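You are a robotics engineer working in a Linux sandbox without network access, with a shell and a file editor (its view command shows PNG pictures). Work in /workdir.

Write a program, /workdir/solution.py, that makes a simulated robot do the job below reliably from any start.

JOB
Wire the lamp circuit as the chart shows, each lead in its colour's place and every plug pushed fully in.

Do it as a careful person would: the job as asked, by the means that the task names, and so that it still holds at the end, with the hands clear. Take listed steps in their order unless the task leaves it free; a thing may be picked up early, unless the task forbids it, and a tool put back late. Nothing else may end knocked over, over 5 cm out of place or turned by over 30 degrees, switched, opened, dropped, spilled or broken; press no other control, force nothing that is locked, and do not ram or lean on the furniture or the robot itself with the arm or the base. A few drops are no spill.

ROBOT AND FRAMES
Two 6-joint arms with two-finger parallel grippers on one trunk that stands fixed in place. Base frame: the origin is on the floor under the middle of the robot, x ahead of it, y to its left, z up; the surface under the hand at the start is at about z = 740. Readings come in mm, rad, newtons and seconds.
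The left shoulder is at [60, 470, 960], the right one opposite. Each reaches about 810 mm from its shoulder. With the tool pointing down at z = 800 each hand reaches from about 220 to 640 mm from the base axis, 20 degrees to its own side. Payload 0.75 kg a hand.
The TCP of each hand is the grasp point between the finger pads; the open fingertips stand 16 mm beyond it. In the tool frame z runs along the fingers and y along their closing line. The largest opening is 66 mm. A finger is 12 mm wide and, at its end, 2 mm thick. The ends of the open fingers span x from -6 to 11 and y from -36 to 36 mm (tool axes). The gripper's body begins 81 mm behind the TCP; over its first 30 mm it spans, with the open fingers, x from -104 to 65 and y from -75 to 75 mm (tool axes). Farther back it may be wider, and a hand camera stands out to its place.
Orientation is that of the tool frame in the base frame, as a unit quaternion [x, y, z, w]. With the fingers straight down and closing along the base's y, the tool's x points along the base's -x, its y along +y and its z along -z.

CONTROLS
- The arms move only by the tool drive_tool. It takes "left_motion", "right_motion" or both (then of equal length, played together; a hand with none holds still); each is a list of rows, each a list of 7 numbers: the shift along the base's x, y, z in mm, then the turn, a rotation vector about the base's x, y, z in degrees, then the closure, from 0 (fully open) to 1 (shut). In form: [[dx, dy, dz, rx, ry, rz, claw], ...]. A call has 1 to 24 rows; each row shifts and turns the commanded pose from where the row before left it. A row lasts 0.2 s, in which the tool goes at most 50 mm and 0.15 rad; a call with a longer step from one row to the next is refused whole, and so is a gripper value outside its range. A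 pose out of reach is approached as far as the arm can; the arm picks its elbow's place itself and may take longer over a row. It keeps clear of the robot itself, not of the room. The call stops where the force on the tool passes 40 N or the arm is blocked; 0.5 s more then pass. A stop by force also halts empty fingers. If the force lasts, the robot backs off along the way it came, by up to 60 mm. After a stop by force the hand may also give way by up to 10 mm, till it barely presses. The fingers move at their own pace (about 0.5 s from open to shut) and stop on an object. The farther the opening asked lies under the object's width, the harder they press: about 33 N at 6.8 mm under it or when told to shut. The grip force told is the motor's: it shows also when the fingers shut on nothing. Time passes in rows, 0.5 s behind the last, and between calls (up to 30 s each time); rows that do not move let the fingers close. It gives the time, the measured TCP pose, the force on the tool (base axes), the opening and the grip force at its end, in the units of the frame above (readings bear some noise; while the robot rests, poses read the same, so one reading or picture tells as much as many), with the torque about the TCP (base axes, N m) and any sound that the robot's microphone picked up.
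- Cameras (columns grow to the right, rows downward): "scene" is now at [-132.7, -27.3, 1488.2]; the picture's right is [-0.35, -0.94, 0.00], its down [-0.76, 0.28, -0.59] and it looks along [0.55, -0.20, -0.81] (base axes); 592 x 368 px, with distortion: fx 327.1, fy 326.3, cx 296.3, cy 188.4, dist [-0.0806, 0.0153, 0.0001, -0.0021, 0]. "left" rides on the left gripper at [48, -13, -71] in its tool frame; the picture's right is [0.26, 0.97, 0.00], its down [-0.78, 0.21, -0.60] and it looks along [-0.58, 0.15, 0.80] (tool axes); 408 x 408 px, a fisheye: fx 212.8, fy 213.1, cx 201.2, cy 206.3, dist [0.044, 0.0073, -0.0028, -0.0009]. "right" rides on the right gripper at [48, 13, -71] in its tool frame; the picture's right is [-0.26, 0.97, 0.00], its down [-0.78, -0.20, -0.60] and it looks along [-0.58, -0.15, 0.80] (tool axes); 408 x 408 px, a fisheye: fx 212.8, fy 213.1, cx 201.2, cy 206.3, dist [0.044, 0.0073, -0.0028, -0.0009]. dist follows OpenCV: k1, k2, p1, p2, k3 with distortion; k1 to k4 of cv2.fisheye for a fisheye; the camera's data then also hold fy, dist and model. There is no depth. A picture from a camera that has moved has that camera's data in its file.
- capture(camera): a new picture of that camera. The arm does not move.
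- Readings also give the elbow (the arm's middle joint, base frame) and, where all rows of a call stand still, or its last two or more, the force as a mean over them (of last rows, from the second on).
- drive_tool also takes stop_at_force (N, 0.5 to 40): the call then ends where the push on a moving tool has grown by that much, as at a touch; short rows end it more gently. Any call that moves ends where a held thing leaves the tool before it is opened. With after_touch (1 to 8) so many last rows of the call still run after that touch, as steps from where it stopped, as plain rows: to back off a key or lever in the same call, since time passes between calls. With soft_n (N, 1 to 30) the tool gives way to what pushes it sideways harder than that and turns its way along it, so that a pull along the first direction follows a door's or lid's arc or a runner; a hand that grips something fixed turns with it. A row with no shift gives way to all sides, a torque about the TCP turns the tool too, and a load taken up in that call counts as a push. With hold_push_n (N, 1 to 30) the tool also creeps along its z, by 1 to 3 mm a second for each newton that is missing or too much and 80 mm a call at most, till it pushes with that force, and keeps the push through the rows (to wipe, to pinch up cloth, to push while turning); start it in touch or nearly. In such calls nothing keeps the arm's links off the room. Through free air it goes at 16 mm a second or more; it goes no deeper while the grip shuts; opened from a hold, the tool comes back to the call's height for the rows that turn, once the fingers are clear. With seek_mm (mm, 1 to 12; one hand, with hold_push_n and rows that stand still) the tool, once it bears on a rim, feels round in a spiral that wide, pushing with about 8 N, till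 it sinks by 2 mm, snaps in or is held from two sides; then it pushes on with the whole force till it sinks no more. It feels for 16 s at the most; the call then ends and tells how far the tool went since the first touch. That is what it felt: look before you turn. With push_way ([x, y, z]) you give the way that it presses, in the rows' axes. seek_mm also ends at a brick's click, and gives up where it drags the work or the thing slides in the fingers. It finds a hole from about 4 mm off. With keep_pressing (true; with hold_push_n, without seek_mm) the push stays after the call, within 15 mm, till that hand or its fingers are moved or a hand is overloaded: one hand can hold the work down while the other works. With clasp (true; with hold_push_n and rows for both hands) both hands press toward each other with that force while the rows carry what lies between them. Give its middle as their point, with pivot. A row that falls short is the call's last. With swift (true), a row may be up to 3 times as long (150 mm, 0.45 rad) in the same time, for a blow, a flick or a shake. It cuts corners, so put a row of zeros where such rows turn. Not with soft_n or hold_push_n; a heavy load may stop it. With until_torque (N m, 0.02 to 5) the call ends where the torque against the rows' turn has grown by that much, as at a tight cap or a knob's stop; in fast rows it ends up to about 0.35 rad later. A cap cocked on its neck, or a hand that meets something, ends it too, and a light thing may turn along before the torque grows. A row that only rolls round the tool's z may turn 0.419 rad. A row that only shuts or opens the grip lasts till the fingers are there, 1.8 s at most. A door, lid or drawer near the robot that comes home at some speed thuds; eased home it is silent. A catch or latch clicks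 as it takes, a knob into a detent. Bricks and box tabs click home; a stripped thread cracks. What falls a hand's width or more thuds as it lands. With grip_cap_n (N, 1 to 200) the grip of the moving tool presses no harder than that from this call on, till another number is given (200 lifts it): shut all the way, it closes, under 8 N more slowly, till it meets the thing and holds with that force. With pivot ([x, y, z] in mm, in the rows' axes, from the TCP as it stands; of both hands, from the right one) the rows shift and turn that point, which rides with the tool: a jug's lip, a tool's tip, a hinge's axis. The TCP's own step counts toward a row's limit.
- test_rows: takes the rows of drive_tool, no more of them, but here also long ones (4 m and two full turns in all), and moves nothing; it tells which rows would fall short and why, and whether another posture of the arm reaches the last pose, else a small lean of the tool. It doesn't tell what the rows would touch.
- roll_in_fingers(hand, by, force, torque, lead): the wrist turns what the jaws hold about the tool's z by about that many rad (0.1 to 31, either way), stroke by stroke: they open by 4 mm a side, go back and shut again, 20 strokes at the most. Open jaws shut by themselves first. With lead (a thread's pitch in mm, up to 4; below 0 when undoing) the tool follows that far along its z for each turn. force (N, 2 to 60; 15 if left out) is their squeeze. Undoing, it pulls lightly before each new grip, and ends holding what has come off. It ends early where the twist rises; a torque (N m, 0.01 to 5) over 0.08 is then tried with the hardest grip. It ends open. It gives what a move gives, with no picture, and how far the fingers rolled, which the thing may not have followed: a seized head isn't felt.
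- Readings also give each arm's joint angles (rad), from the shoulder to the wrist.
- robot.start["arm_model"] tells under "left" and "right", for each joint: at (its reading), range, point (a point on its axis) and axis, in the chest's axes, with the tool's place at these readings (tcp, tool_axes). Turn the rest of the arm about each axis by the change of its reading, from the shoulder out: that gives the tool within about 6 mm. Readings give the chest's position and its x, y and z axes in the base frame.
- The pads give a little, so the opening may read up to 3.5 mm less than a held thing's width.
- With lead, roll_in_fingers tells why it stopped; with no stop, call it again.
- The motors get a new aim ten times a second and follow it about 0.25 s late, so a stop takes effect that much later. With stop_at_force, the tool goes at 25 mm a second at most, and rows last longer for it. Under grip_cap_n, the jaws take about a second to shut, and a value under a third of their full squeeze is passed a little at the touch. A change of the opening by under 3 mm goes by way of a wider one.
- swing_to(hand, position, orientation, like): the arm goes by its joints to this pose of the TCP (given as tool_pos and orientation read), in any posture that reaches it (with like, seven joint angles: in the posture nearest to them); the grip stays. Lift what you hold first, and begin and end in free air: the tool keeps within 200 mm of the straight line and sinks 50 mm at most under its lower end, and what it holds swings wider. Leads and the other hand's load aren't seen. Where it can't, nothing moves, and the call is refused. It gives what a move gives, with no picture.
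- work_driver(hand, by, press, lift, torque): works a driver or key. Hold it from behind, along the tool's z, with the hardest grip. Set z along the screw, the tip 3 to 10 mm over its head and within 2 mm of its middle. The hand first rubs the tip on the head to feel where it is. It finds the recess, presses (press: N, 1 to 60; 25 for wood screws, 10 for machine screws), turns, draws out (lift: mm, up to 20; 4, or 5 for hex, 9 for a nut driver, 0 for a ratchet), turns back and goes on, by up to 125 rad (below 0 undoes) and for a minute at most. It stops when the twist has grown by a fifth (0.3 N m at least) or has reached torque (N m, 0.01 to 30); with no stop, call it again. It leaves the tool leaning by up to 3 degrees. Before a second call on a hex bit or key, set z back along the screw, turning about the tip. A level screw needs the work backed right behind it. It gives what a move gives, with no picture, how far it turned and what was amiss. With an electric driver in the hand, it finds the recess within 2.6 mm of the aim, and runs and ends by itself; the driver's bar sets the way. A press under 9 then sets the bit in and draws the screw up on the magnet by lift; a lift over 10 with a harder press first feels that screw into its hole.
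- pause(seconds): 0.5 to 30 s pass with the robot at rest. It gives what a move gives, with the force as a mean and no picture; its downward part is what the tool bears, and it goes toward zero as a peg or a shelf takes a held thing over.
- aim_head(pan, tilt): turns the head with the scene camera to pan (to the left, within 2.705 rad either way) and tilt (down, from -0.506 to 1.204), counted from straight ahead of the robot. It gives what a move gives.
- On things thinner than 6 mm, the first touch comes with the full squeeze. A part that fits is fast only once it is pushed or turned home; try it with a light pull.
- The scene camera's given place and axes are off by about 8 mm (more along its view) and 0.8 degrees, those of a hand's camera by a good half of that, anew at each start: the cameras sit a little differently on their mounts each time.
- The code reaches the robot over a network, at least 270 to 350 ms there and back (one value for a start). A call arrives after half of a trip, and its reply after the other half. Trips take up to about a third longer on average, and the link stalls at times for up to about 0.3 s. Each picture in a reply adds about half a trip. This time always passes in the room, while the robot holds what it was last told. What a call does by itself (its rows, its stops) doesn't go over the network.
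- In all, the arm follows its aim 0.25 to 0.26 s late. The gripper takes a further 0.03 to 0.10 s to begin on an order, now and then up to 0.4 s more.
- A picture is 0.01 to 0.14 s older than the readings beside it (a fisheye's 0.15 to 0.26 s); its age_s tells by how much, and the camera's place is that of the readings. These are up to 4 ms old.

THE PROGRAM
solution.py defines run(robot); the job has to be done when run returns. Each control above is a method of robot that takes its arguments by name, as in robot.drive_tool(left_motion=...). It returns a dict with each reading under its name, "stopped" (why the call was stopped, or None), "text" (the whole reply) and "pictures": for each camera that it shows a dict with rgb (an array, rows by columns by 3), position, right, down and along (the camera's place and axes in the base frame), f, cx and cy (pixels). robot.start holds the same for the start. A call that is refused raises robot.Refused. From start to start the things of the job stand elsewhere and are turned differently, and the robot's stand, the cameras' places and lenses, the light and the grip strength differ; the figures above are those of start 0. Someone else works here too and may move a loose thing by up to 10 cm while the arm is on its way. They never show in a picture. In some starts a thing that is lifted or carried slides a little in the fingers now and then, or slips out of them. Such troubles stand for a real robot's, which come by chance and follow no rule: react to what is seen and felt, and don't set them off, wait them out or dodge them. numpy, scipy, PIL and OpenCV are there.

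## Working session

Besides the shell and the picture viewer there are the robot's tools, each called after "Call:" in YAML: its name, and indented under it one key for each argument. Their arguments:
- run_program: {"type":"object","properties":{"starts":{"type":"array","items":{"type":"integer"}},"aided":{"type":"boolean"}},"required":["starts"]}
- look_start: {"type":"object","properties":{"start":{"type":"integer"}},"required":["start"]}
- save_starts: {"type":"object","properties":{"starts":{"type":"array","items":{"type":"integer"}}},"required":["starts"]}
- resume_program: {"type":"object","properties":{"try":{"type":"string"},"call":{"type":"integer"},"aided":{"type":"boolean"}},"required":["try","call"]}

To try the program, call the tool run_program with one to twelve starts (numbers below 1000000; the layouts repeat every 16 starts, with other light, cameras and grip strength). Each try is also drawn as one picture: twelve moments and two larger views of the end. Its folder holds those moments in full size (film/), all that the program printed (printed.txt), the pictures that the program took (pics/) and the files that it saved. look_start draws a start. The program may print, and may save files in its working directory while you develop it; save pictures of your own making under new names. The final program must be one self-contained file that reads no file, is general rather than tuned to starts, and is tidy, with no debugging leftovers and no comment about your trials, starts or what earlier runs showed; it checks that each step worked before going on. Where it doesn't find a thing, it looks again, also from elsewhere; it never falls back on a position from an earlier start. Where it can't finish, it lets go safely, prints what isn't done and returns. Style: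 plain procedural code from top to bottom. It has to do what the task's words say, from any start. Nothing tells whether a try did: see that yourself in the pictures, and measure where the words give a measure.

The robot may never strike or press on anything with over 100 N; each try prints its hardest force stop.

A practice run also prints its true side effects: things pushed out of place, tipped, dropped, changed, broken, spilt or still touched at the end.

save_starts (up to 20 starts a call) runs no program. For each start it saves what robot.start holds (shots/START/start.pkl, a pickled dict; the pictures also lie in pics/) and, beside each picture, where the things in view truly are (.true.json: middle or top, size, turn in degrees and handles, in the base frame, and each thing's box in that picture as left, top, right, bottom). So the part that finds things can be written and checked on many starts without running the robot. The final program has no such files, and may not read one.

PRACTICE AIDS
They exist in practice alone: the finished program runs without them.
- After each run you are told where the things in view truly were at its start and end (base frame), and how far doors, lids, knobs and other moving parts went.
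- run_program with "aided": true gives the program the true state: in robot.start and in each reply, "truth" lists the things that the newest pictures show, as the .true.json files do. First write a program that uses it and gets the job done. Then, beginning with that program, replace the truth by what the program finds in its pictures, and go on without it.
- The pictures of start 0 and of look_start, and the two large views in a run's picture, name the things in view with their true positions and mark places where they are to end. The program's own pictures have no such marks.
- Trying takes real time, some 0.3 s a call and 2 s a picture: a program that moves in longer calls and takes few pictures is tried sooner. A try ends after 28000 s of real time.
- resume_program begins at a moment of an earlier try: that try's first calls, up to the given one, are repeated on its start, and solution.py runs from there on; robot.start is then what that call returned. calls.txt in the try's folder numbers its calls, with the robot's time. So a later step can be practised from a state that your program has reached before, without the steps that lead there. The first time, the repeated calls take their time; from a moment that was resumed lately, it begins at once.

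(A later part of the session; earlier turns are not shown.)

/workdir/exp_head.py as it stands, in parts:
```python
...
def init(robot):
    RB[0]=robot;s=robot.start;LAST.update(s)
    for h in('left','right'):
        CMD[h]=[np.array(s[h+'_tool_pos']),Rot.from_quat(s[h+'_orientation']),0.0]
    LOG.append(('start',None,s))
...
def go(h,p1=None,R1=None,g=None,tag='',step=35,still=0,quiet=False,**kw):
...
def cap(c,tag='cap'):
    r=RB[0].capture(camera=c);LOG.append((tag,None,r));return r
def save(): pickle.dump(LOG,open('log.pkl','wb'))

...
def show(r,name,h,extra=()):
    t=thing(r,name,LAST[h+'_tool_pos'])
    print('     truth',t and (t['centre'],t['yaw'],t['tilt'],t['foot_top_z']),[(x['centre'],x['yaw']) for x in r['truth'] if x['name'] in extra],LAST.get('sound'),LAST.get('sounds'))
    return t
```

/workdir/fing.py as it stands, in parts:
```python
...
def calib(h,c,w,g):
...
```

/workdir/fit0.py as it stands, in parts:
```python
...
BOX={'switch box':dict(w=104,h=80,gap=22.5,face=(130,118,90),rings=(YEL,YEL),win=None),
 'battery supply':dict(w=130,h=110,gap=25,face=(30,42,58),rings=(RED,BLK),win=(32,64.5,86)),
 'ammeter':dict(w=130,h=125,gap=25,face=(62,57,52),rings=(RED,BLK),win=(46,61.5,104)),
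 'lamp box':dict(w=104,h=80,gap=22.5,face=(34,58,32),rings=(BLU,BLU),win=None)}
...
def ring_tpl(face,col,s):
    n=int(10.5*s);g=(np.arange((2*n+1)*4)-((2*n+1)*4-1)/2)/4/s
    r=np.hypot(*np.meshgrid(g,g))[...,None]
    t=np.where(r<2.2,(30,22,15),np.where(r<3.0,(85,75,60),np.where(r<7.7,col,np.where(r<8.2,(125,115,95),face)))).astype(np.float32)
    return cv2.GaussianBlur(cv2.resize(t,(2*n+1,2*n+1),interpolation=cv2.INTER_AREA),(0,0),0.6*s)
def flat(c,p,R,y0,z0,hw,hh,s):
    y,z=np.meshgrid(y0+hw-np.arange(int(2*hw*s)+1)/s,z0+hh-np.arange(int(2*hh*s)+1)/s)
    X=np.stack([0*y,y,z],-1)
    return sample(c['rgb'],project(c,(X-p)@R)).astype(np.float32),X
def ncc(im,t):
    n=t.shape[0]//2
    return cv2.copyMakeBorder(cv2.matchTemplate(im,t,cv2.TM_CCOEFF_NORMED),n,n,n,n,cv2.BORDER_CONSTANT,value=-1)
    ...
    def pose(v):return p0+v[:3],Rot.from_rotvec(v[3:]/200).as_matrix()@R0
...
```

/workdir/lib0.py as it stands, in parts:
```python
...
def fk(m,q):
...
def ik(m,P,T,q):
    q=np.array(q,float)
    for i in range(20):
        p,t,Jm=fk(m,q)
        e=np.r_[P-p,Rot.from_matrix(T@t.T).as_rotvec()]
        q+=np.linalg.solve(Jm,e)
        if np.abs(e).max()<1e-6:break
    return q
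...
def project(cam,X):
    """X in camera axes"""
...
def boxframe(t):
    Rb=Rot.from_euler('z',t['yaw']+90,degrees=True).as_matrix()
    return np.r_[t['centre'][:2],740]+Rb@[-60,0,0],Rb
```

View /workdir/tmp/a.png

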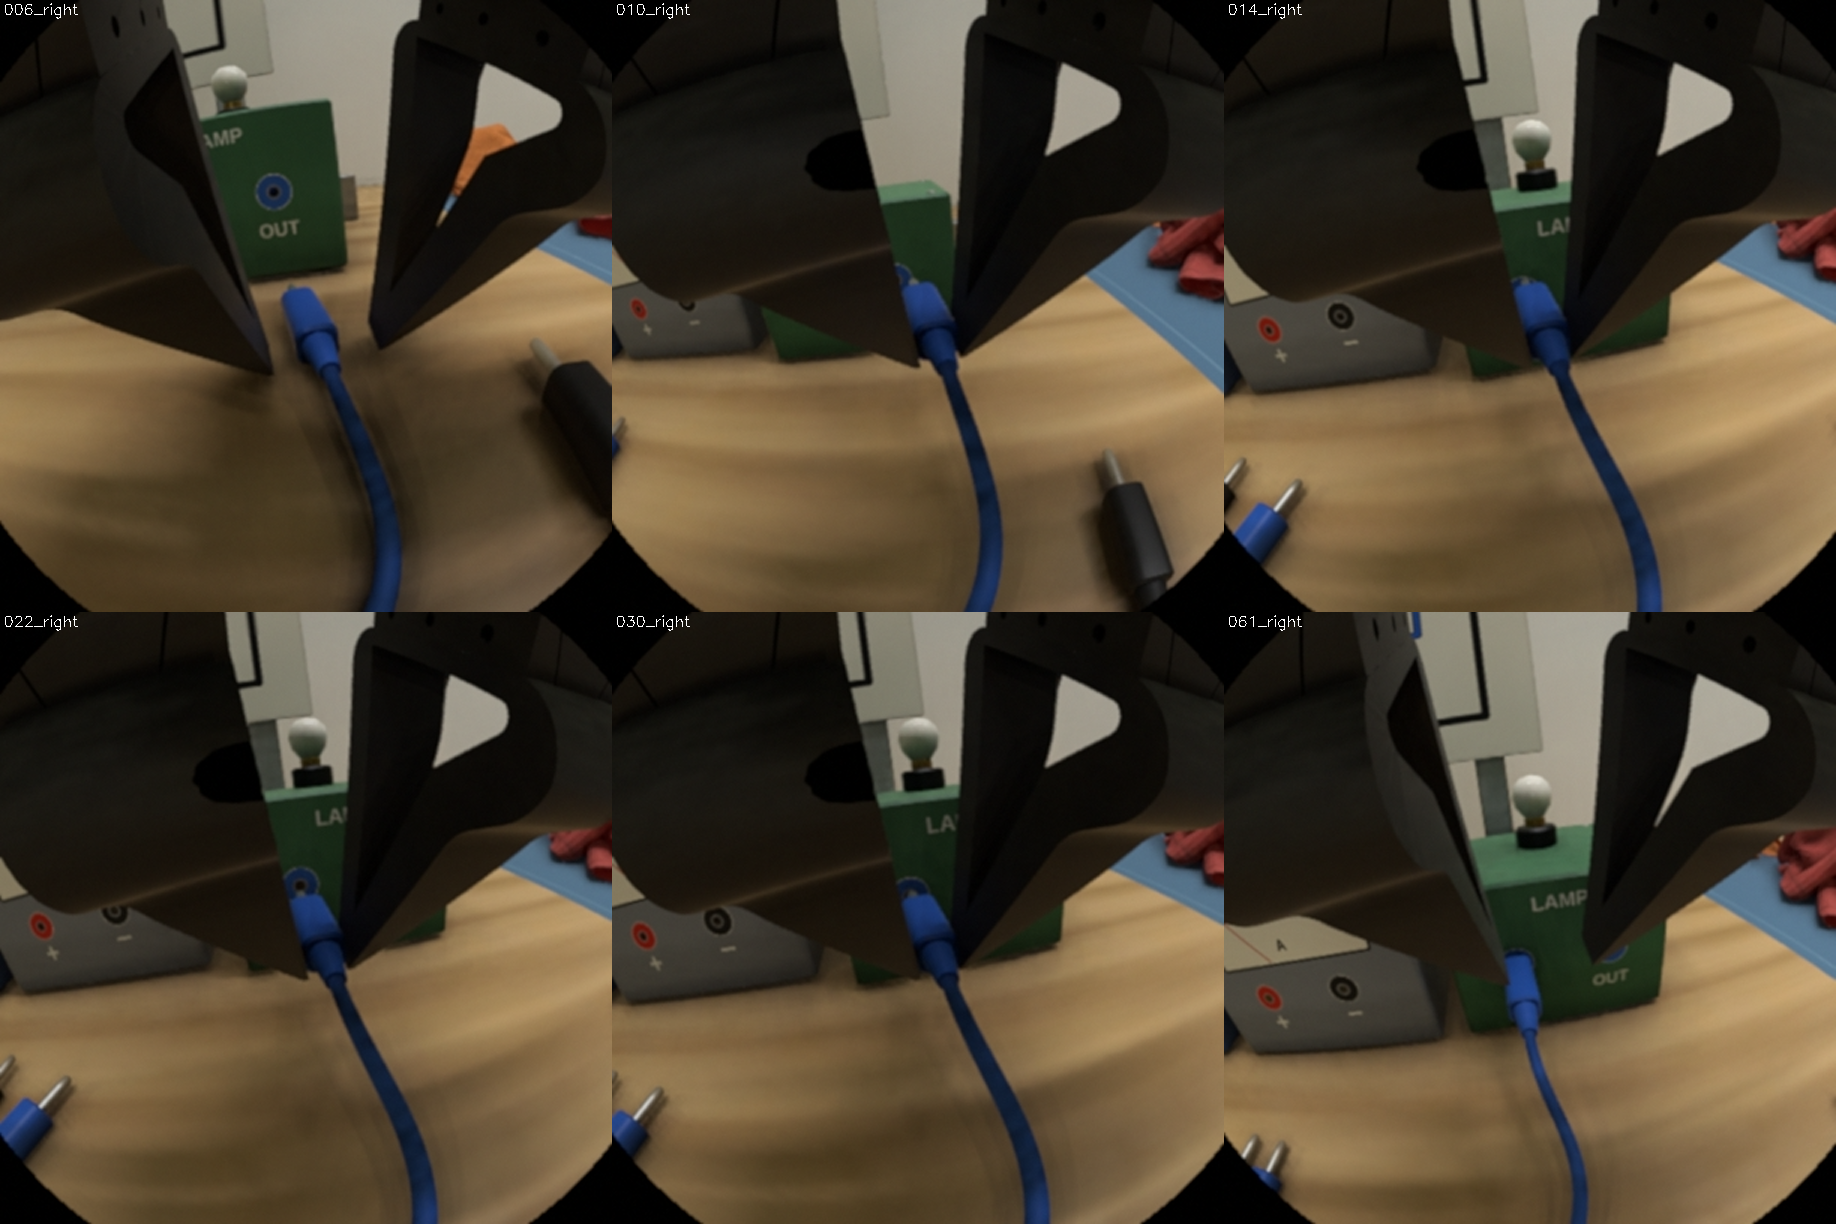

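View /workdir/tmp/b.png

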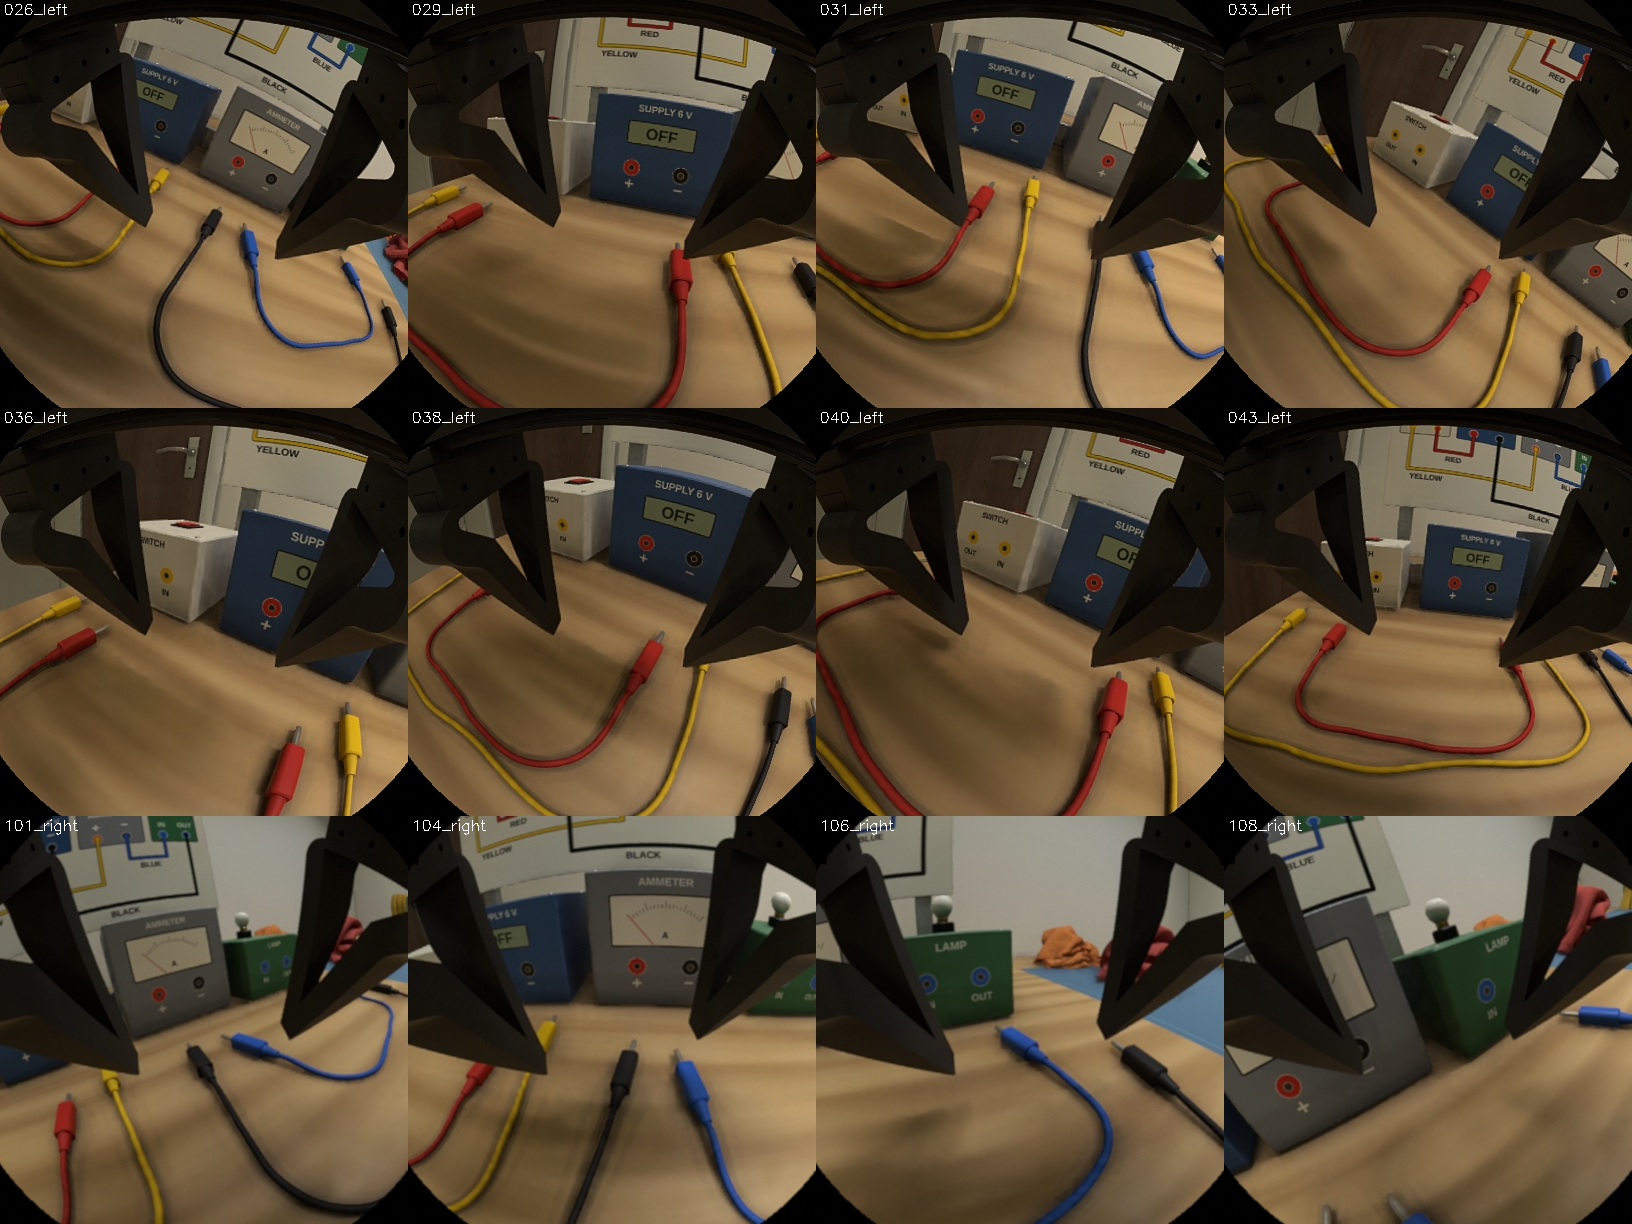

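```bash
cd /workdir && sed -n '/def run/,$p' runs/005_start5/solution.py; sed -n '/def run/,$p' runs/006_start5/solution.py; cat runs/006_start5/printed.txt | cut -c1-260 | head -70
```

```text
def run(robot):
    init(robot);h='right';N='blue banana plug'
    R=Rt(11-2,30);c=np.array([424,-168,746.])-[3,4,0]
    zt=R.apply([0,0,1])
    P=c-zt*9+[-3,0,0]
    go(h,P+[0,0,100],R,0.55,'over');go(h,P+[0,0,30],tag='hover',still=1);show(cap(h),N,h)
    r=go(h,P+[0,0,-20],tag='down',step=5,stop_at_force=6);print(r['text']);show(cap(h),N,h)
    r=go(h,g=1,tag='shut');show(cap(h),N,h)
    r=go(h,CMD[h][0]+[0,0,50],tag='lift',still=1);t=show(cap(h),N,h,['lamp box'])
    goal=np.array([477-29.5-10,-135+22.5-1-0.7,782])
    for i in range(3):
        d=goal-t['centre'];dy=-89-t['yaw']
        go(h,CMD[h][0]+d+[-20,0,0],Rot.from_euler('z',dy,degrees=True)*CMD[h][1],quiet=True)
        go(h,CMD[h][0]+[20,0,0],tag='pre',step=10,still=1);t=show(cap(h),N,h,['lamp box'])
    for i in range(10):
        r=go(h,CMD[h][0]+[4,0,0],tag='push',still=1)
        show(cap(h) if i%2 else r,N,h,['lamp box'])
    print(r['text'])
    go(h,g=0.65,tag='open');show(cap(h),N,h,['lamp box'])
    go(h,CMD[h][0]+[-30,0,40],tag='away');show(cap(h),N,h,['lamp box'])
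    save()
def run(robot):
    init(robot);h='right';N='blue banana plug';CMD[h][2]=1
    go(h,CMD[h][0]+[-20,-1.2,1.5],quiet=True)
    go(h,CMD[h][0]+[20,0,0],tag='pre',step=10,still=1);show(cap(h),N,h,['lamp box'])
    for i in range(20):
        r=go(h,CMD[h][0]+[3,0,0],tag='push',still=1)
        show(cap(h) if i in(2,4,7,12,19) else r,N,h,['lamp box'])
        if 'sound' in r['text'] or 'click' in r['text']: print(r['text'][-300:],r.keys())
    r=go(h,CMD[h][0]+[-15,0,0],tag='relax',still=1);show(r,N,h,['lamp box'])
    go(h,g=0.65,tag='open');show(cap(h),N,h,['lamp box'])
    go(h,CMD[h][0]+[-30,0,40],tag='away');show(cap(h),N,h,['lamp box'])
    save()
2 pre pos [420.2, -116.7, 794.3] err [-0.1  0.2  0.4] [ 0.   0.  -0.1] F [-4.8, -4.8, 2.7] w 11.0 24.9 
     truth ([438.0, -115.0, 783.0], -89.0, 91, [777.0, 790.0]) [([537.0, -135.0, 800.0], -89.0)] None None
4 push pos [422.6, -116.4, 794.3] err [-0.7  0.5  0.4] [ 0.   0.  -0.1] F [-4.4, -5.1, 1.2] w 11.0 25.2 
     truth ([440.0, -114.0, 783.0], -89.0, 91, [777.0, 790.0]) [([537.0, -135.0, 800.0], -89.0)] None None
5 push pos [425.3, -116.9, 795.1] err [-1.   0.   1.2] [0.1 0.  0. ] F [-4.9, -4.9, 1.4] w 10.9 25.4 
     truth ([443.0, -115.0, 784.0], -89.0, 91, [777.0, 790.0]) [([537.0, -135.0, 800.0], -89.0)] None None
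6 push pos [428.0, -117.7, 794.2] err [-1.3 -0.8  0.3] [-0.   0.1 -0. ] F [-4.9, -4.8, 2.1] w 10.9 24.5 
     truth ([446.0, -116.0, 783.0], -89.0, 91, [776.0, 789.0]) [([537.0, -135.0, 800.0], -89.0)] None None
8 push pos [430.6, -117.1, 794.0] err [-1.7 -0.2  0.1] [-0.   0.1 -0. ] F [-3.9, -6.1, 1.7] w 10.9 25.3 
     truth ([448.0, -115.0, 783.0], -89.0, 91, [776.0, 789.0]) [([537.0, -135.0, 800.0], -89.0)] None None
9 push pos [432.7, -117.2, 792.8] err [-2.6 -0.3 -1.1] [-0.1  0.1  0.1] F [-3.9, -3.6, 0.5] w 10.9 25.2 
     truth ([451.0, -115.0, 782.0], -89.0, 91, [775.0, 788.0]) [([537.0, -135.0, 800.0], -89.0)] None None
11 push pos [434.9, -117.1, 792.7] err [-3.4 -0.2 -1.2] [-0.   0.1  0.1] F [-7.2, -6.7, 1.5] w 10.9 24.9 
     truth ([452.0, -115.0, 782.0], -89.0, 91, [775.0, 788.0]) [([537.0, -135.0, 800.0], -89.0)] None None
12 push pos [438.1, -116.8, 792.6] err [-3.2  0.1 -1.3] [-0.1 -0.   0.1] F [-7.6, -5.8, 3.5] w 10.9 24.8 
     truth ([456.0, -115.0, 782.0], -89.0, 91, [775.0, 788.0]) [([537.0, -135.0, 800.0], -89.0)] None None
13 push pos [440.4, -116.9, 792.6] err [-3.9  0.  -1.3] [-0.1  0.1 -0. ] F [-7.7, -8.7, 3.7] w 10.9 25.1 
     truth ([458.0, -115.0, 782.0], -89.0, 91, [775.0, 788.0]) [([537.0, -135.0, 800.0], -89.0)] None None
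15 push pos [441.1, -116.7, 792.6] err [-6.2  0.2 -1.3] [-0.1  0.2  0.1] F [-10.5, -8.5, 4.0] w 10.9 25.1 
     truth ([459.0, -115.0, 782.0], -89.0, 91, [775.0, 788.0]) [([537.0, -135.0, 800.0], -89.0)] None None
16 push pos [442.4, -116.8, 792.7] err [-7.9  0.1 -1.2] [-0.4  0.4  0. ] F [-13.2, -10.6, 5.9] w 10.9 24.9 
     truth ([460.0, -115.0, 782.0], -89.0, 91, [775.0, 788.0]) [([537.0, -135.0, 800.0], -89.0)] None None
17 push pos [442.8, -115.8, 791.7] err [-10.5   1.1  -2.2] [-0.5  0.6 -0. ] F [-15.7, -12.6, 8.8] w 11.0 25.1 
     truth ([460.0, -114.0, 781.0], -90.0, 92, [774.0, 788.0]) [([537.0, -135.0, 800.0], -89.0)] None None
18 push pos [443.6, -115.0, 791.0] err [-12.7   1.9  -2.9] [-0.6  0.8 -0. ] F [-17.3, -12.8, 7.7] w 11.0 25.0 
     truth ([461.0, -114.0, 781.0], -90.0, 93, [773.0, 788.0]) [([537.0, -135.0, 800.0], -89.0)] None None
19 push pos [445.1, -113.7, 791.0] err [-14.2   3.2  -2.9] [-0.4  0.9  0.1] F [-18.7, -12.7, 7.8] w 11.1 24.8 
     truth ([462.0, -112.0, 780.0], -90.0, 93, [773.0, 788.0]) [([538.0, -134.0, 800.0], -90.0)] None None
21 push pos [446.3, -112.4, 790.7] err [-16.    4.5  -3.2] [-0.4  0.9  0.2] F [-19.1, -12.1, 9.4] w 11.1 25.0 
     truth ([463.0, -111.0, 780.0], -90.0, 94, [772.0, 788.0]) [([539.0, -134.0, 800.0], -91.0)] None None
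22 push pos [448.4, -110.4, 790.2] err [-16.9   6.5  -3.7] [-0.5  0.9  0.5] F [-19.3, -12.3, 8.0] w 11.0 25.1 
     truth ([465.0, -109.0, 780.0], -91.0, 94, [772.0, 788.0]) [([540.0, -133.0, 800.0], -92.0)] None None
23 push pos [450.1, -108.8, 789.8] err [-18.2   8.1  -4.1] [-0.4  0.9  0.6] F [-20.0, -11.4, 8.1] w 11.0 25.4 
     truth ([467.0, -108.0, 780.0], -91.0, 95, [771.0, 788.0]) [([541.0, -133.0, 800.0], -93.0)] None None
24 push pos [457.2, -107.8, 790.2] err [-14.1   9.1  -3.7] [0.  0.6 0.8] F [-12.9, -7.6, 4.5] w 11.3 25.0 
     truth ([474.0, -106.0, 781.0], -91.0, 93, [773.0, 788.0]) [([548.0, -132.0, 800.0], -93.0)] None None
25 push pos [457.4, -107.6, 790.2] err [-16.9   9.3  -3.7] [-0.2  0.9  0.8] F [-18.0, -10.6, 6.8] w 11.3 24.5 
     truth ([474.0, -106.0, 781.0], -92.0, 93, [773.0, 788.0]) [([548.0, -132.0, 800.0], -93.0)] None None
26 push pos [457.7, -107.2, 789.7] err [-19.6   9.7  -4.2] [-0.4  1.1  1. ] F [-20.0, -11.6, 7.9] w 11.3 25.2 
     truth ([474.0, -106.0, 780.0], -92.0, 94, [773.0, 788.0]) [([548.0, -132.0, 800.0], -93.0)] None None
27 push pos [458.3, -106.7, 788.6] err [-22.   10.2  -5.3] [-0.5  1.3  0.8] F [-21.2, -13.3, 9.7] w 11.4 25.1 
     truth ([475.0, -106.0, 780.0], -93.0, 95, [771.0, 789.0]) [([548.0, -132.0, 800.0], -93.0)] None None
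29 relax pos [458.0, -107.4, 788.2] err [-7.3  9.5 -5.7] [0.3 0.4 0.8] F [-0.2, 6.9, 1.4] w 11.3 25.1 
     truth ([475.0, -106.0, 780.0], -92.0, 95, [771.0, 789.0]) [([548.0, -132.0, 800.0], -93.0)] None None
30 open pos [463.6, -113.1, 788.1] err [-1.7  3.8 -5.8] [0.3 0.3 0.3] F [3.8, 5.4, -1.4] w 23.4 0.1 
     truth ([475.0, -106.0, 782.0], -91.0, 90, [776.0, 788.0]) [([548.0, -132.0, 800.0], -93.0)] None None
32 away pos [439.4, -116.7, 825.7] err [ 4.1  0.2 -8.2] [-0.2  0.2 -0.1] F [4.2, 5.4, -3.7] w 23.5 0.0 
     truth ([474.0, -108.0, 782.0], -91.0, 90, [776.0, 788.0]) [([548.0, -132.0, 800.0], -92.0)] None None
```

```bash
cd /workdir && cp exp_head.py solution.py && cat >> solution.py <<'EOF'
def run(robot):
    init(robot);h='right';N='blue banana plug';CMD[h][2]=1
    P0=CMD[h][0]+[0,-1.2,1.5];R0=CMD[h][1]
    def resync(r): CMD[h]=[np.array(r[h+'_tool_pos']),Rot.from_quat(r[h+'_orientation']),1]
    go(h,P0+[-20,2.5,0],quiet=True)
    r=go(h,P0+[6,2.5,0],tag='pre',step=10,still=1);show(cap(h),N,h,['lamp box'])
    r=go(h,tag='seek',still=2,hold_push_n=8,seek_mm=4,push_way=[1,0,0]);print(r['text'].replace('\n',' | ')[:330]);print(r['time_s']);show(cap(h),N,h,['lamp box'])
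    r=go(h,tag='still',still=1);show(r,N,h,['lamp box'])
    r=go(h,tag='push',still=10,hold_push_n=14,push_way=[1,0,0]);print(r['text'].replace('\n',' | ')[:330]);print(r['time_s']);show(cap(h),N,h,['lamp box'])
    r=go(h,tag='still',still=1);show(r,N,h,['lamp box'])
    save()
EOF
```

```text
(no output)
```

Call:
resume_program:
  try: "runs/005_start5"
  call: 18
  aided: true

```text
start 5: the program ran to its end; ended at 37 s after 9 calls; force stops 0; side effects: blue test lead b is still touched; picture: runs/008_start5/film.png
truly, at the start (base frame, mm): red test lead middle [318.0, 212.0, 743.0]; red banana plug middle [396.0, 291.0, 746.0], turned -90.0 degrees; red banana plug middle [395.0, 131.0, 746.0], turned -90.0 degrees; yellow test lead middle [314.0, 215.0, 742.0]; yellow banana plug middle [417.0, 349.0, 746.0], turned -86.0 degrees; yellow banana plug middle [433.0, 95.0, 746.0], turned -86.0 degrees; blue test lead middle [333.0, -104.0, 743.0]; blue banana plug middle [393.0, -11.0, 746.0], turned -79.0 degrees; blue banana plug middle [424.0, -168.0, 746.0], turned -79.0 degrees; black test lead middle [274.0, -81.0, 742.0]; black banana plug middle [402.0, 28.0, 746.0], turned -98.0 degrees; black banana plug middle [365.0, -223.0, 746.0], turned -98.0 degrees; ammeter middle [550.0, 0.0, 802.0], turned -90.0 degrees; lamp box middle [537.0, -135.0, 800.0], turned -89.0 degrees; battery supply middle [550.0, 155.0, 795.0], turned -90.0 degrees; switch box middle [539.0, 297.0, 780.0], turned -89.0 degrees
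truly, at the end (base frame, mm): red test lead middle [318.0, 212.0, 743.0]; red banana plug middle [396.0, 291.0, 746.0], turned -90.0 degrees; red banana plug middle [395.0, 131.0, 746.0], turned -90.0 degrees; yellow test lead middle [314.0, 215.0, 742.0]; yellow banana plug middle [417.0, 349.0, 746.0], turned -86.0 degrees; yellow banana plug middle [433.0, 95.0, 746.0], turned -86.0 degrees; blue test lead middle [359.0, -58.0, 755.0]; blue banana plug middle [400.0, 8.0, 746.0], turned -94.0 degrees; blue banana plug middle [472.0, -111.0, 781.0], turned -92.0 degrees; black test lead middle [274.0, -81.0, 742.0]; black banana plug middle [402.0, 28.0, 746.0], turned -98.0 degrees; black banana plug middle [365.0, -223.0, 746.0], turned -98.0 degrees; lamp box middle [548.0, -136.0, 800.0], turned -93.0 degrees; ammeter middle [550.0, 0.0, 802.0], turned -90.0 degrees; battery supply middle [550.0, 155.0, 795.0], turned -90.0 degrees; switch box middle [539.0, 297.0, 780.0], turned -89.0 degrees
2 pre pos [425.7, -114.8, 794.4] err [-0.3 -0.4  0.6] [ 0.1  0.  -0.1] F [-4.7, -4.9, 1.6] w 11.2 24.8 
     truth ([443.0, -113.0, 783.0], -89.0, 91, [777.0, 790.0]) [([537.0, -135.0, 800.0], -89.0)] None None
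4 seek pos [450.9, -116.3, 796.0] err [24.9 -1.9  2.2] [-0.5  3.5  1.2] F [2.1, 2.3, -2.6] w 10.6 25.2 stopped in row 3 (right hand): it sank and bears again, or is held from two sides; the commanded pose is now the measured one
time_s: 30.3 | left_tool_pos: [346.2, 313.9, 1062.4] | left_orientation: [0.002, 1.0, 0.004, -0.009] | left_wrist_force: [-0.4, 1.1, 0.1] | left_mean force: [-0.31, 0.05, -0.17] | left_moment: [-0.01, 0.0, 0.02] | left_gripper_width: 66.1 | left_finger_force: 0.2 | left_joint angles: [0.497, -0.099, 0.0, 1.677, 0.003, 1.583, 0.4
30.3
     truth ([468.0, -113.0, 784.0], -85.0, 87, [776.0, 791.0]) [([548.0, -136.0, 800.0], -93.0)] None None
6 still pos [450.9, -116.3, 795.9] err [ 0.   0.  -0.1] [-0.1 -0.1  0.3] F [1.8, 1.2, -0.3] w 10.6 25.2 
     truth ([468.0, -114.0, 784.0], -85.0, 87, [776.0, 791.0]) [([548.0, -136.0, 800.0], -93.0)] None None
7 push pos [455.8, -111.9, 791.4] err [ 4.9  4.4 -4.6] [-0.9  1.4  0.5] F [-19.5, -12.8, 6.0] w 11.9 24.9 
time_s: 35.0 | left_tool_pos: [346.2, 313.9, 1062.5] | left_orientation: [0.002, 1.0, 0.004, -0.009] | left_wrist_force: [-0.8, 0.9, -0.4] | left_mean force: [-0.3, 0.09, -0.06] | left_moment: [0.01, 0.0, 0.03] | left_gripper_width: 66.1 | left_finger_force: 0.1 | left_joint angles: [0.497, -0.099, 0.0, 1.677, 0.003, 1.583, 0.49
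35.0
     truth ([472.0, -111.0, 781.0], -92.0, 93, [773.0, 788.0]) [([548.0, -136.0, 800.0], -93.0)] None None
9 still pos [455.9, -111.7, 791.3] err [ 5.   4.6 -4.7] [-0.9  1.5  0.5] F [-20.4, -12.0, 5.1] w 11.9 25.2 
     truth ([472.0, -111.0, 781.0], -92.0, 93, [773.0, 788.0]) [([548.0, -136.0, 800.0], -93.0)] None None
```

```bash
cd /workdir && cp exp_head.py solution.py && cat >> solution.py <<'EOF'
def run(robot):
    init(robot);h='right';N='blue banana plug';CMD[h][2]=1
    P0=CMD[h][0]+[0,-1.2,1.5];R0=CMD[h][1]
    for dy,dz,F in((-2,0,4),(1,2,4),(3.5,-1,6),(1,-3.5,6),(-2,0,8)):
        go(h,P0+[-20,dy,dz],R0,quiet=True)
        r=go(h,P0+[6,dy,dz],tag='pre',step=10,still=1);show(r,N,h,['lamp box'])
        r=go(h,tag='seek',still=2,hold_push_n=F,seek_mm=4,push_way=[1,0,0]);print(r['time_s'],r['text'][-250:].replace('\n',' | '));show(r,N,h,['lamp box'])
        go(h,CMD[h][0]+[-25,0,0],step=5,quiet=True)
    save()
EOF
```

```text
(no output)
```

Call:
resume_program:
  try: "runs/005_start5"
  call: 18
  aided: true

```text
start 5: the program ran to its end; ended at 97 s after 20 calls; force stops 0; side effects: blue test lead b is still touched; picture: runs/009_start5/film.png
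truly, at the start (base frame, mm): red test lead middle [318.0, 212.0, 743.0]; red banana plug middle [396.0, 291.0, 746.0], turned -90.0 degrees; red banana plug middle [395.0, 131.0, 746.0], turned -90.0 degrees; yellow test lead middle [314.0, 215.0, 742.0]; yellow banana plug middle [417.0, 349.0, 746.0], turned -86.0 degrees; yellow banana plug middle [433.0, 95.0, 746.0], turned -86.0 degrees; blue test lead middle [333.0, -104.0, 743.0]; blue banana plug middle [393.0, -11.0, 746.0], turned -79.0 degrees; blue banana plug middle [424.0, -168.0, 746.0], turned -79.0 degrees; black test lead middle [274.0, -81.0, 742.0]; black banana plug middle [402.0, 28.0, 746.0], turned -98.0 degrees; black banana plug middle [365.0, -223.0, 746.0], turned -98.0 degrees; ammeter middle [550.0, 0.0, 802.0], turned -90.0 degrees; lamp box middle [537.0, -135.0, 800.0], turned -89.0 degrees; battery supply middle [550.0, 155.0, 795.0], turned -90.0 degrees; switch box middle [539.0, 297.0, 780.0], turned -89.0 degrees
truly, at the end (base frame, mm): red test lead middle [318.0, 212.0, 743.0]; red banana plug middle [396.0, 291.0, 746.0], turned -90.0 degrees; red banana plug middle [395.0, 131.0, 746.0], turned -90.0 degrees; yellow test lead middle [314.0, 215.0, 742.0]; yellow banana plug middle [417.0, 349.0, 746.0], turned -86.0 degrees; yellow banana plug middle [433.0, 95.0, 746.0], turned -86.0 degrees; blue test lead middle [362.0, -69.0, 758.0]; blue banana plug middle [406.0, 14.0, 746.0], turned -87.0 degrees; blue banana plug middle [467.0, -127.0, 782.0], turned -83.0 degrees; black test lead middle [274.0, -81.0, 742.0]; black banana plug middle [402.0, 28.0, 746.0], turned -98.0 degrees; black banana plug middle [365.0, -223.0, 746.0], turned -98.0 degrees; lamp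 box middle [546.0, -141.0, 800.0], turned -84.0 degrees; ammeter middle [550.0, 0.0, 802.0], turned -90.0 degrees; battery supply middle [550.0, 155.0, 795.0], turned -90.0 degrees; switch box middle [539.0, 297.0, 780.0], turned -89.0 degrees
and bears again, or is held from two sides; the commanded pose is now the measured one
     truth ([452.0, -107.0, 787.0], -84.0, 88, [780.0, 794.0]) [([540.0, -132.0, 800.0], -93.0)] None None
10 pre pos [423.9, -113.7, 794.6] err [-2.1 -0.3  1.8] [0.2 0.1 0.2] F [-5.1, -5.4, 2.4] w 11.0 25.0 
     truth ([441.0, -111.0, 783.0], -87.0, 90, [777.0, 789.0]) [([540.0, -132.0, 800.0], -93.0)] None None
11 seek pos [452.0, -110.7, 794.3] err [26.   2.7  1.5] [-0.1  2.1  1.1] F [2.5, 1.2, -2.0] w 11.1 24.3 stopped in row 3 (right hand): it sank and bears again, or is held from two sides; the commanded pose is now the measured one
56.5 ion: [0.0, 0.2, 960.1] | chest axes: [[1.0, 0.0, -0.0001], [0.0, 1.0, 0.0], [0.0001, 0.0, 1.0]] | head pan, tilt: [0.374, 0.962] | stopped in row 3 (right hand): it sank and bears again, or is held from two sides; the commanded pose is now the measured one
     truth ([469.0, -108.0, 783.0], -88.0, 89, [776.0, 789.0]) [([547.0, -132.0, 800.0], -93.0)] None None
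14 pre pos [424.5, -116.9, 792.9] err [-1.5 -1.   2.6] [ 0.1 -0.2  0.2] F [-3.4, -4.3, 1.7] w 11.1 25.3 
     truth ([442.0, -115.0, 782.0], -88.0, 91, [775.0, 788.0]) [([545.0, -133.0, 800.0], -91.0)] None None
15 seek pos [454.0, -114.5, 792.7] err [28.   1.4  2.4] [-0.4  1.4  1.7] F [1.5, 2.0, -0.7] w 11.1 24.9 stopped in row 3 (right hand): it sank and bears again, or is held from two sides; the commanded pose is now the measured one
70.6 ion: [0.0, 0.2, 960.1] | chest axes: [[1.0, 0.0, -0.0001], [0.0, 1.0, 0.0], [0.0001, 0.0, 1.0]] | head pan, tilt: [0.374, 0.962] | stopped in row 3 (right hand): it sank and bears again, or is held from two sides; the commanded pose is now the measured one
     truth ([471.0, -112.0, 781.0], -87.0, 91, [775.0, 788.0]) [([550.0, -133.0, 800.0], -91.0)] None None
18 pre pos [423.9, -119.9, 795.8] err [-2.1 -1.   2. ] [-0.2 -0.4  0.4] F [-4.9, -4.2, 1.6] w 11.1 25.4 
     truth ([441.0, -118.0, 785.0], -88.0, 93, [778.0, 793.0]) [([548.0, -134.0, 800.0], -89.0)] None None
19 seek pos [456.7, -117.3, 792.5] err [30.7  1.6 -1.3] [0.1 2.5 4.1] F [-13.7, 3.4, -3.5] w 11.1 25.1 
94.9  a turn about the tool's z of: [1.745, -4.189] | the right tool went since the first touch: [5.3, -1.0, 0.9] | chest position: [-0.3, 0.3, 960.1] | chest axes: [[1.0, 0.0, 0.0003], [0.0, 1.0, -0.0001], [-0.0003, 0.0001, 1.0]] | head pan, tilt: [0.374, 0.962]
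     truth ([473.0, -114.0, 782.0], -83.0, 91, [775.0, 788.0]) [([551.0, -133.0, 800.0], -90.0)] None None
```

```bash
cd /workdir && cat > an2.py <<'EOF'
from lib0 import *
import fit0, fing, sys
from scipy.optimize import least_squares
np.set_printoptions(precision=1,suppress=True,linewidth=200)
G=np.array([5.695,0.197,1.593,0.435,3.907,0.354,0.094,0.092])
NAMES=list(fit0.BOX)
def toolpose(m,r,h,dq):
    q=np.array(r[h+'_joint angles'])[J];p0,T0,_=fk(m,q);p1,T1,_=fk(m,q+dq)
    return np.array(r[h+'_tool_pos'])+p1-p0,T1@T0.T@Rot.from_quat(r[h+'_orientation']).as_matrix()
def find(c,p,R,o,Rb,b,k,rng,scales):
    s=2;pb,Rc=Rb.T@(p-o),Rb.T@R
    im,X=fit0.flat(c,pb,Rc,b['gap']*(1-2*k),42,12+rng,12+rng,s);best=(-1,None)
    for sc in scales:
        m=fit0.ncc(im,fit0.ring_tpl(b['face'],b['rings'][k],s*sc));i,j=np.unravel_index(m.argmax(),m.shape)
        if m[i,j]>best[0] and min(m[i,j-1],m[i,j+1],m[i-1,j],m[i+1,j])>-1:
            d=lambda a,b_,c_:0.5*(a-c_)/(a-2*b_+c_)
            x=X[i,j]-np.array([0,d(*m[i,j-1:j+2]),d(*m[i-1:i+2,j])])/s
            best=(m[i,j],project(c,(x-pb)@Rc))
    return best
OUT={}
for st in(5,8,15):
    L=pickle.load(open(f'runs/007_start{st}/log.pkl','rb'));S=L[0][2];T={x['name']:x for x in S['truth']}
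    for h in('left','right'):
        m=S['arm_model'][h]
        i=[i for i in range(len(L)) if L[i][0]=='fing' and h in L[i][2].get('pictures',{})][0]
        mp,mR=fing.pose(h,fing.calib(h,L[i][2]['pictures'][h],L[i-1][2][h+'_gripper_width'],G)[0])
        V=[(L[i-1][2],L[i][2]['pictures'][h],L[i-1][1],L[i-2]) for i in range(len(L)) if L[i][0]=='view' and h in L[i][2].get('pictures',{})]
        rings=[(n,k) for n in NAMES for k in(0,1)]
        def X(n,k):
            o,Rb=boxframe(T[n]);return o+Rb@[0,fit0.BOX[n]['gap']*(1-2*k),42]
        def cam(r,x):
            p,R=toolpose(m,r,h,x);return p+R@mp,R@mR
        def pred(r,c,x,n,k):
            p,R=cam(r,x);return project(c,(X(n,k)-p)@R)
        x=np.zeros(6);P=np.eye(6)*.04**2;obs={}
        for rep in range(2):
          for vi,(r,c,_,_) in enumerate(V):
            for n,k in sorted(rings,key=lambda a:not(a[1]==0 and a[0] in NAMES[1:3])):
                u=pred(r,c,x,n,k)
                if np.hypot(*(u-204))>185:continue
                H=np.array([(pred(r,c,x+e*1e-4,n,k)-u)/1e-4 for e in np.eye(6)]).T
                p,R=cam(r,x);d=np.linalg.norm(X(n,k)-p)
                if d>300:continue
                Sg=H@P@H.T+np.eye(2)*2**2;rng=3*np.sqrt(np.linalg.eigvalsh(Sg)[1])*d/213
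                if rng>22 and not(k==0 and n in NAMES[1:3]):continue
                sc,z=find(c,p,R,*boxframe(T[n]),fit0.BOX[n],k,min(rng,50),(1,) if rng<10 else(.85,.92,1,1.08,1.17))
                if sc<.8:continue
                obs[vi,n,k]=(z,sc)
                if rep==0:K=P@H.T@np.linalg.inv(Sg);x=x+K@(z-u);P=P-K@H@P
        f=lambda x:np.concatenate([(pred(V[vi][0],V[vi][1],x,n,k)-z) for (vi,n,k),(z,sc) in obs.items()]+[x/.04])
        s=least_squares(f,x,loss='soft_l1');print(st,h,len(obs),'dq mrad',s.x*1000,'rms px',np.sqrt(np.mean(s.fun[:-6]**2)).round(2),np.abs(s.fun[:-6]).max().round(1))
        OUT[st,h]=dict(m=m,mp=mp,mR=mR,V=V,obs=obs,T=T,x=s.x)
pickle.dump(OUT,open('tmp/views.pkl','wb'))
EOF
time python3 an2.py
```

```text
5 left 32 dq mrad [ 25.5 -29.2  47.4  19.8 -85.6  24.8] rms px 1.33 4.0
5 right 29 dq mrad [  4.6  -4.   10.7  -6.7 -15.6 -19.2] rms px 0.86 4.0
8 left 32 dq mrad [-14.4 -13.3  21.7  53.5 -23.4  -6.5] rms px 0.82 2.0
8 right 27 dq mrad [ -5.1  -5.5  12.   33.7 -16.1   7.8] rms px 0.68 1.8
15 left 30 dq mrad [ -0.7 -12.8  20.7  39.  -31.1 -23.4] rms px 0.85 2.7
15 right 28 dq mrad [ 18.3 -12.3  20.8  -5.5 -44.6  45.8] rms px 1.13 2.9
real	0m27.165s
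user	0m26.343s
sys	0m0.891s
```

```bash
cd /workdir && cat > an3.py <<'EOF'
from lib0 import *
import fit0,sys
from scipy.optimize import least_squares
np.set_printoptions(precision=1,suppress=True,linewidth=200)
OUT=pickle.load(open('tmp/views.pkl','rb'));NAMES=list(fit0.BOX)
def axes(m,q):
    R=np.eye(3);t=np.zeros(3);ax=[];pt=[]
    for k,j in enumerate(J):
        a=np.array(m['axis'][j]);a=a/np.linalg.norm(a);p=np.array(m['point'][j])+[0,0,960]
        ax.append(R@a);pt.append(R@p+t)
        Q=Rot.from_rotvec(a*(q[k]-m['at'][j])).as_matrix()
        t=t+R@(p-Q@p);R=R@Q
    return np.array(ax),np.array(pt)
def grav(m,q):
    ax,pt=axes(m,q);P,T,_=fk(m,q)
    ms=[(1,(pt[1]+pt[2])/2,1.5),(2,(pt[2]+pt[4])/2,1.2),(5,P-T[:,2]*120,1.0)]
    return np.array([sum(w*np.cross(c-pt[k],[0,0,-9.81])@ax[k] for j,c,w in ms if j>=k) for k in range(6)])/1000
rows=[]
for st in(5,8,15):
  D=[]
  for h in('left','right'):
    o=OUT[st,h];m=o['m'];vs=[]
    for vi,(r,c,cmd,prev) in enumerate(o['V']):
        q=np.array(r[h+'_joint angles'])[J];dq=o['x'];p0,T0,_=fk(m,q);p1,T1,Jm=fk(m,q+dq)
        P=np.array(r[h+'_tool_pos'])+p1-p0;T=T1@T0.T@Rot.from_quat(r[h+'_orientation']).as_matrix()
        ob=[(NAMES.index(n),k,z) for (v,n,k),(z,sc) in o['obs'].items() if v==vi]
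        qc=ik(m,cmd[1],cmd[2],q)
        vs.append((P,T,Jm,grav(m,q),c,ob,q,qc-q))
    D.append((o,vs))
  print(st,'grav',D[0][1][0][3],D[0][1][1][3],np.std([v[3] for v in D[0][1]],0))
  for name,sg in dict(off=(0,0,0,0,0),mount=(1,0,0,0,0),base=(0,1,0,0,0),sag=(0,0,1,0,0),gain=(0,0,0,1,0),lash=(0,0,0,0,1),ms=(1,0,1,0,0),all=(1,1,1,1,1)).items():
    def f(x):
        bx=x[:12].reshape(4,3);r=[(bx/[.3,.3,.3]).ravel()*.3];res=[]
        for (o,vs),y in zip(D,x[12:].reshape(2,-1)):
            r.append(y*.3);qm=np.mean([v[6] for v in vs],0);gm=np.mean([v[3] for v in vs],0)
            for P,T,Jm,g,c,ob,q,lag in vs:
                dq=y[:6]*.03+sg[2]*y[18:24]*(g-gm)*[.005,.005,.005,.02,.02,.02]+sg[3]*y[24:30]*.02*(q-qm)+sg[4]*y[30:36]*.005*np.sign(lag-np.median([v[7] for v in vs],0))
                d=Jm@dq;p=P+d[:3];R=Rot.from_rotvec(d[3:]).as_matrix()@T
                Q=Rot.from_rotvec(sg[1]*y[15:18]*.01).as_matrix();p=Q@(p-[60,0,960])+[60,0,960]+sg[1]*y[12:15]*3;R=Q@R
                cp=p+R@(o['mp']+sg[0]*y[6:9]*.7);cR=R@Rot.from_rotvec(sg[0]*y[9:12]*.007).as_matrix()@o['mR']
                for b,k,z in ob:
                    t=o['T'][NAMES[b]];oo,Rb=boxframe(dict(centre=np.array(t['centre'])+np.r_[bx[b,:2],0],yaw=t['yaw']+bx[b,2]))
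                    res.append(project(c,(oo+Rb@[0,fit0.BOX[NAMES[b]]['gap']*(1-2*k),42]-cp)@cR)-z)
        f.res=np.array(res);return np.concatenate(r+[f.res.ravel()])
    s=least_squares(f,np.zeros(12+72),max_nfev=4);f(s.x)
    print(st,name,'rms',np.sqrt((f.res**2).mean()).round(2),'cost',round(s.cost,1))
    if name in('all','ms','sag'):print(s.x[12:].reshape(2,-1))
EOF
time python3 an3.py
```

```text
5 grav [ 0.   9.4  3.7  0.2  0.1 -0. ] [ 0.   8.7  3.   0.2 -0.2  0. ] [0.  1.1 0.5 0.1 0.2 0. ]
5 off rms 1.01 cost 67.3
5 mount rms 0.85 cost 48.6
5 base rms 0.66 cost 29.0
5 sag rms 0.82 cost 44.6
[[-0.1 -0.3  0.4 -0.2 -0.3 -0.3 -0.   0.   0.  -0.  -0.  -0.  -0.   0.   0.  -0.   0.  -0.   0.   0.6  0.1  0.9 -0.6  0.  -0.  -0.   0.  -0.  -0.   0.   0.   0.   0.  -0.  -0.  -0. ]
 [-0.  -0.1  0.1  0.2  0.1 -0.2  0.   0.   0.  -0.  -0.   0.  -0.  -0.  -0.  -0.   0.   0.   0.  -0.1  0.1  0.2  0.6  0.   0.   0.   0.   0.   0.   0.   0.   0.   0.   0.   0.   0. ]]
5 gain rms 0.68 cost 32.4
5 lash rms 0.89 cost 51.4
5 ms rms 0.68 cost 32.9
[[-0.1 -0.6  0.5 -0.3 -0.2 -0.4  3.1  0.6  2.3  0.3  0.8 -0.5 -0.  -0.  -0.  -0.   0.   0.   0.   0.8 -0.4  1.4 -0.6  0.   0.  -0.   0.  -0.   0.   0.   0.  -0.  -0.  -0.   0.  -0. ]
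 [-0.  -0.2  0.   0.2  0.1 -0.3  3.1 -0.3  0.1  0.1  0.5  0.5 -0.   0.  -0.  -0.   0.   0.  -0.   0.1 -0.4 -0.2  0.4  0.   0.   0.   0.   0.   0.   0.   0.   0.   0.   0.   0.   0. ]]
5 all rms 0.38 cost 13.5
[[-0.   0.2 -0.7 -0.5  0.2 -0.3  1.7 -0.3  0.3 -0.8  0.5  0.1 -1.2  0.2 -0.4 -0.3  0.6  2.  -0.  -0.6  0.8 -0.1 -1.2  0.   1.   2.2  0.4  0.1 -0.3  0.1 -0.1 -0.  -0.   0.1 -0.1 -0.1]
 [ 0.1  0.2 -0.4  0.2  0.2 -0.4  1.3 -0.4 -0.6  0.4  1.   0.3 -0.6  0.1 -0.1  0.4 -0.7 -1.   0.   0.9 -0.7 -0.1  0.8 -0.   0.6 -1.   0.6 -0.3  0.4 -0.1 -0.  -0.  -0.  -0.2  0.   0.3]]
8 grav [ 0.   9.9  3.8  0.1  0.2 -0. ] [ 0.   9.4  3.3  0.2 -0.1  0. ] [0.  1.2 0.4 0.1 0.2 0. ]
8 off rms 0.69 cost 30.1
8 mount rms 0.53 cost 19.1
8 base rms 0.58 cost 20.9
8 sag rms 0.58 cost 20.9
[[ 0.1 -0.2  0.2 -0.1 -0.   0.   0.  -0.  -0.   0.  -0.  -0.   0.   0.   0.  -0.  -0.   0.   0.   0.4 -0.6  1.3  0.5  0.  -0.   0.   0.  -0.   0.  -0.   0.   0.   0.   0.   0.  -0. ]
 [ 0.  -0.   0.  -0.   0.1 -0.  -0.  -0.   0.   0.  -0.  -0.   0.   0.  -0.  -0.   0.  -0.  -0.   0.1 -0.4  0.7  0.1 -0.   0.   0.   0.   0.   0.   0.   0.   0.   0.   0.   0.   0. ]]
8 gain rms 0.5 cost 16.7
8 lash rms 0.6 cost 22.7
8 ms rms 0.49 cost 16.4
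[[-0.  -0.1  0.  -0.2  0.   0.1  3.5 -0.5 -0.1 -0.7  0.1 -0.1  0.   0.  -0.   0.   0.  -0.   0.   0.3 -0.6  0.2 -0.  -0.  -0.  -0.  -0.   0.  -0.  -0.   0.   0.  -0.  -0.  -0.  -0. ]
 [-0.  -0.2  0.   0.   0.1 -0.3  1.4 -1.1  0.1  0.   0.9  0.6  0.  -0.  -0.  -0.  -0.   0.   0.   0.2 -0.7  0.2  0.2 -0.   0.   0.   0.   0.   0.   0.   0.   0.   0.   0.   0.   0. ]]
8 all rms 0.35 cost 9.7
[[ 0.3 -0.1 -0.1 -0.1  0.1  0.   1.9 -0.5  0.2 -0.9  0.1  0.  -0.2  1.6  0.  -0.4 -0.1  0.2  0.   0.1  0.3 -0.1 -0.2  0.   0.2  0.9  0.6 -0.1 -0.  -0.3 -0.1  0.1  0.   0.1  0.1  0. ]
 [ 0.   0.1 -0.6  0.   0.1 -0.2 -0.   0.5 -0.5  1.4  0.8 -0.3 -0.8  0.3  0.2 -0.1  0.6 -1.3  0.   0.7 -0.5  0.3  0.3 -0.   0.3 -0.3  0.6  0.3  0.8 -0.1  0.1  0.1  0.2 -0.1  0.3  0.3]]
15 grav [ 0.  10.5  3.6  0.3 -0.1 -0. ] [ 0.  11.   4.3  0.3 -0.1 -0. ] [0.  1.2 0.5 0.1 0.1 0. ]
15 off rms 0.82 cost 41.8
15 mount rms 0.7 cost 32.3
15 base rms 0.6 cost 23.1
15 sag rms 0.75 cost 36.2
[[ 0.1 -0.2  0.2 -0.1  0.   0.1  0.  -0.  -0.  -0.   0.  -0.  -0.  -0.  -0.  -0.   0.   0.  -0.   0.  -0.8  2.1  0.6  0.   0.   0.   0.  -0.   0.  -0.  -0.  -0.  -0.   0.  -0.  -0. ]
 [ 0.1 -0.1  0.1 -0.2  0.   0.3  0.   0.   0.   0.   0.   0.   0.   0.  -0.  -0.   0.   0.  -0.   0.1 -0.4  1.2  0.4 -0.   0.   0.   0.   0.   0.   0.   0.   0.   0.   0.   0.   0. ]]
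15 gain rms 0.7 cost 32.6
15 lash rms 0.73 cost 33.6
15 ms rms 0.64 cost 28.2
[[ 0.  -0.1 -0.  -0.1  0.2 -0.2  3.1  0.9  0.3 -0.2  0.7 -1.   0.  -0.   0.   0.   0.   0.  -0.   0.1 -1.   1.7  0.4  0.  -0.  -0.   0.  -0.   0.   0.   0.  -0.  -0.  -0.   0.   0. ]
 [ 0.1 -0.3  0.2 -0.2  0.   0.1  2.7  0.1  2.4 -0.4 -0.9  0.2  0.  -0.  -0.  -0.  -0.  -0.  -0.   0.2 -0.5  1.5  0.6  0.   0.   0.   0.   0.   0.   0.   0.   0.   0.   0.   0.   0. ]]
15 all rms 0.38 cost 12.9
[[-0.1 -0.5  0.2 -0.   0.2 -0.4  1.4 -0.7 -0.2 -0.1  0.9  0.1 -0.2  0.1 -0.3 -0.7  0.8  0.3 -0.  -0.1 -0.3  0.8  0.  -0.   0.3  0.5 -0.1 -0.4 -0.  -0.4  0.   0.1 -0.   0.2  0.1  0.2]
 [-0.  -0.4 -0.4 -0.2  0.5 -0.4  2.2  0.4  0.1 -0.  -0.  -0.1 -0.8  0.5 -0.4  0.   1.7 -1.2 -0.  -0.3  0.2  0.1 -0.5  0.   0.8  0.9  0.1 -1.1 -0.2 -0.6 -0.1  0.1  0.   0.1 -0.1  0.5]]
real	1m51.068s
user	1m56.654s
sys	0m0.151s
```

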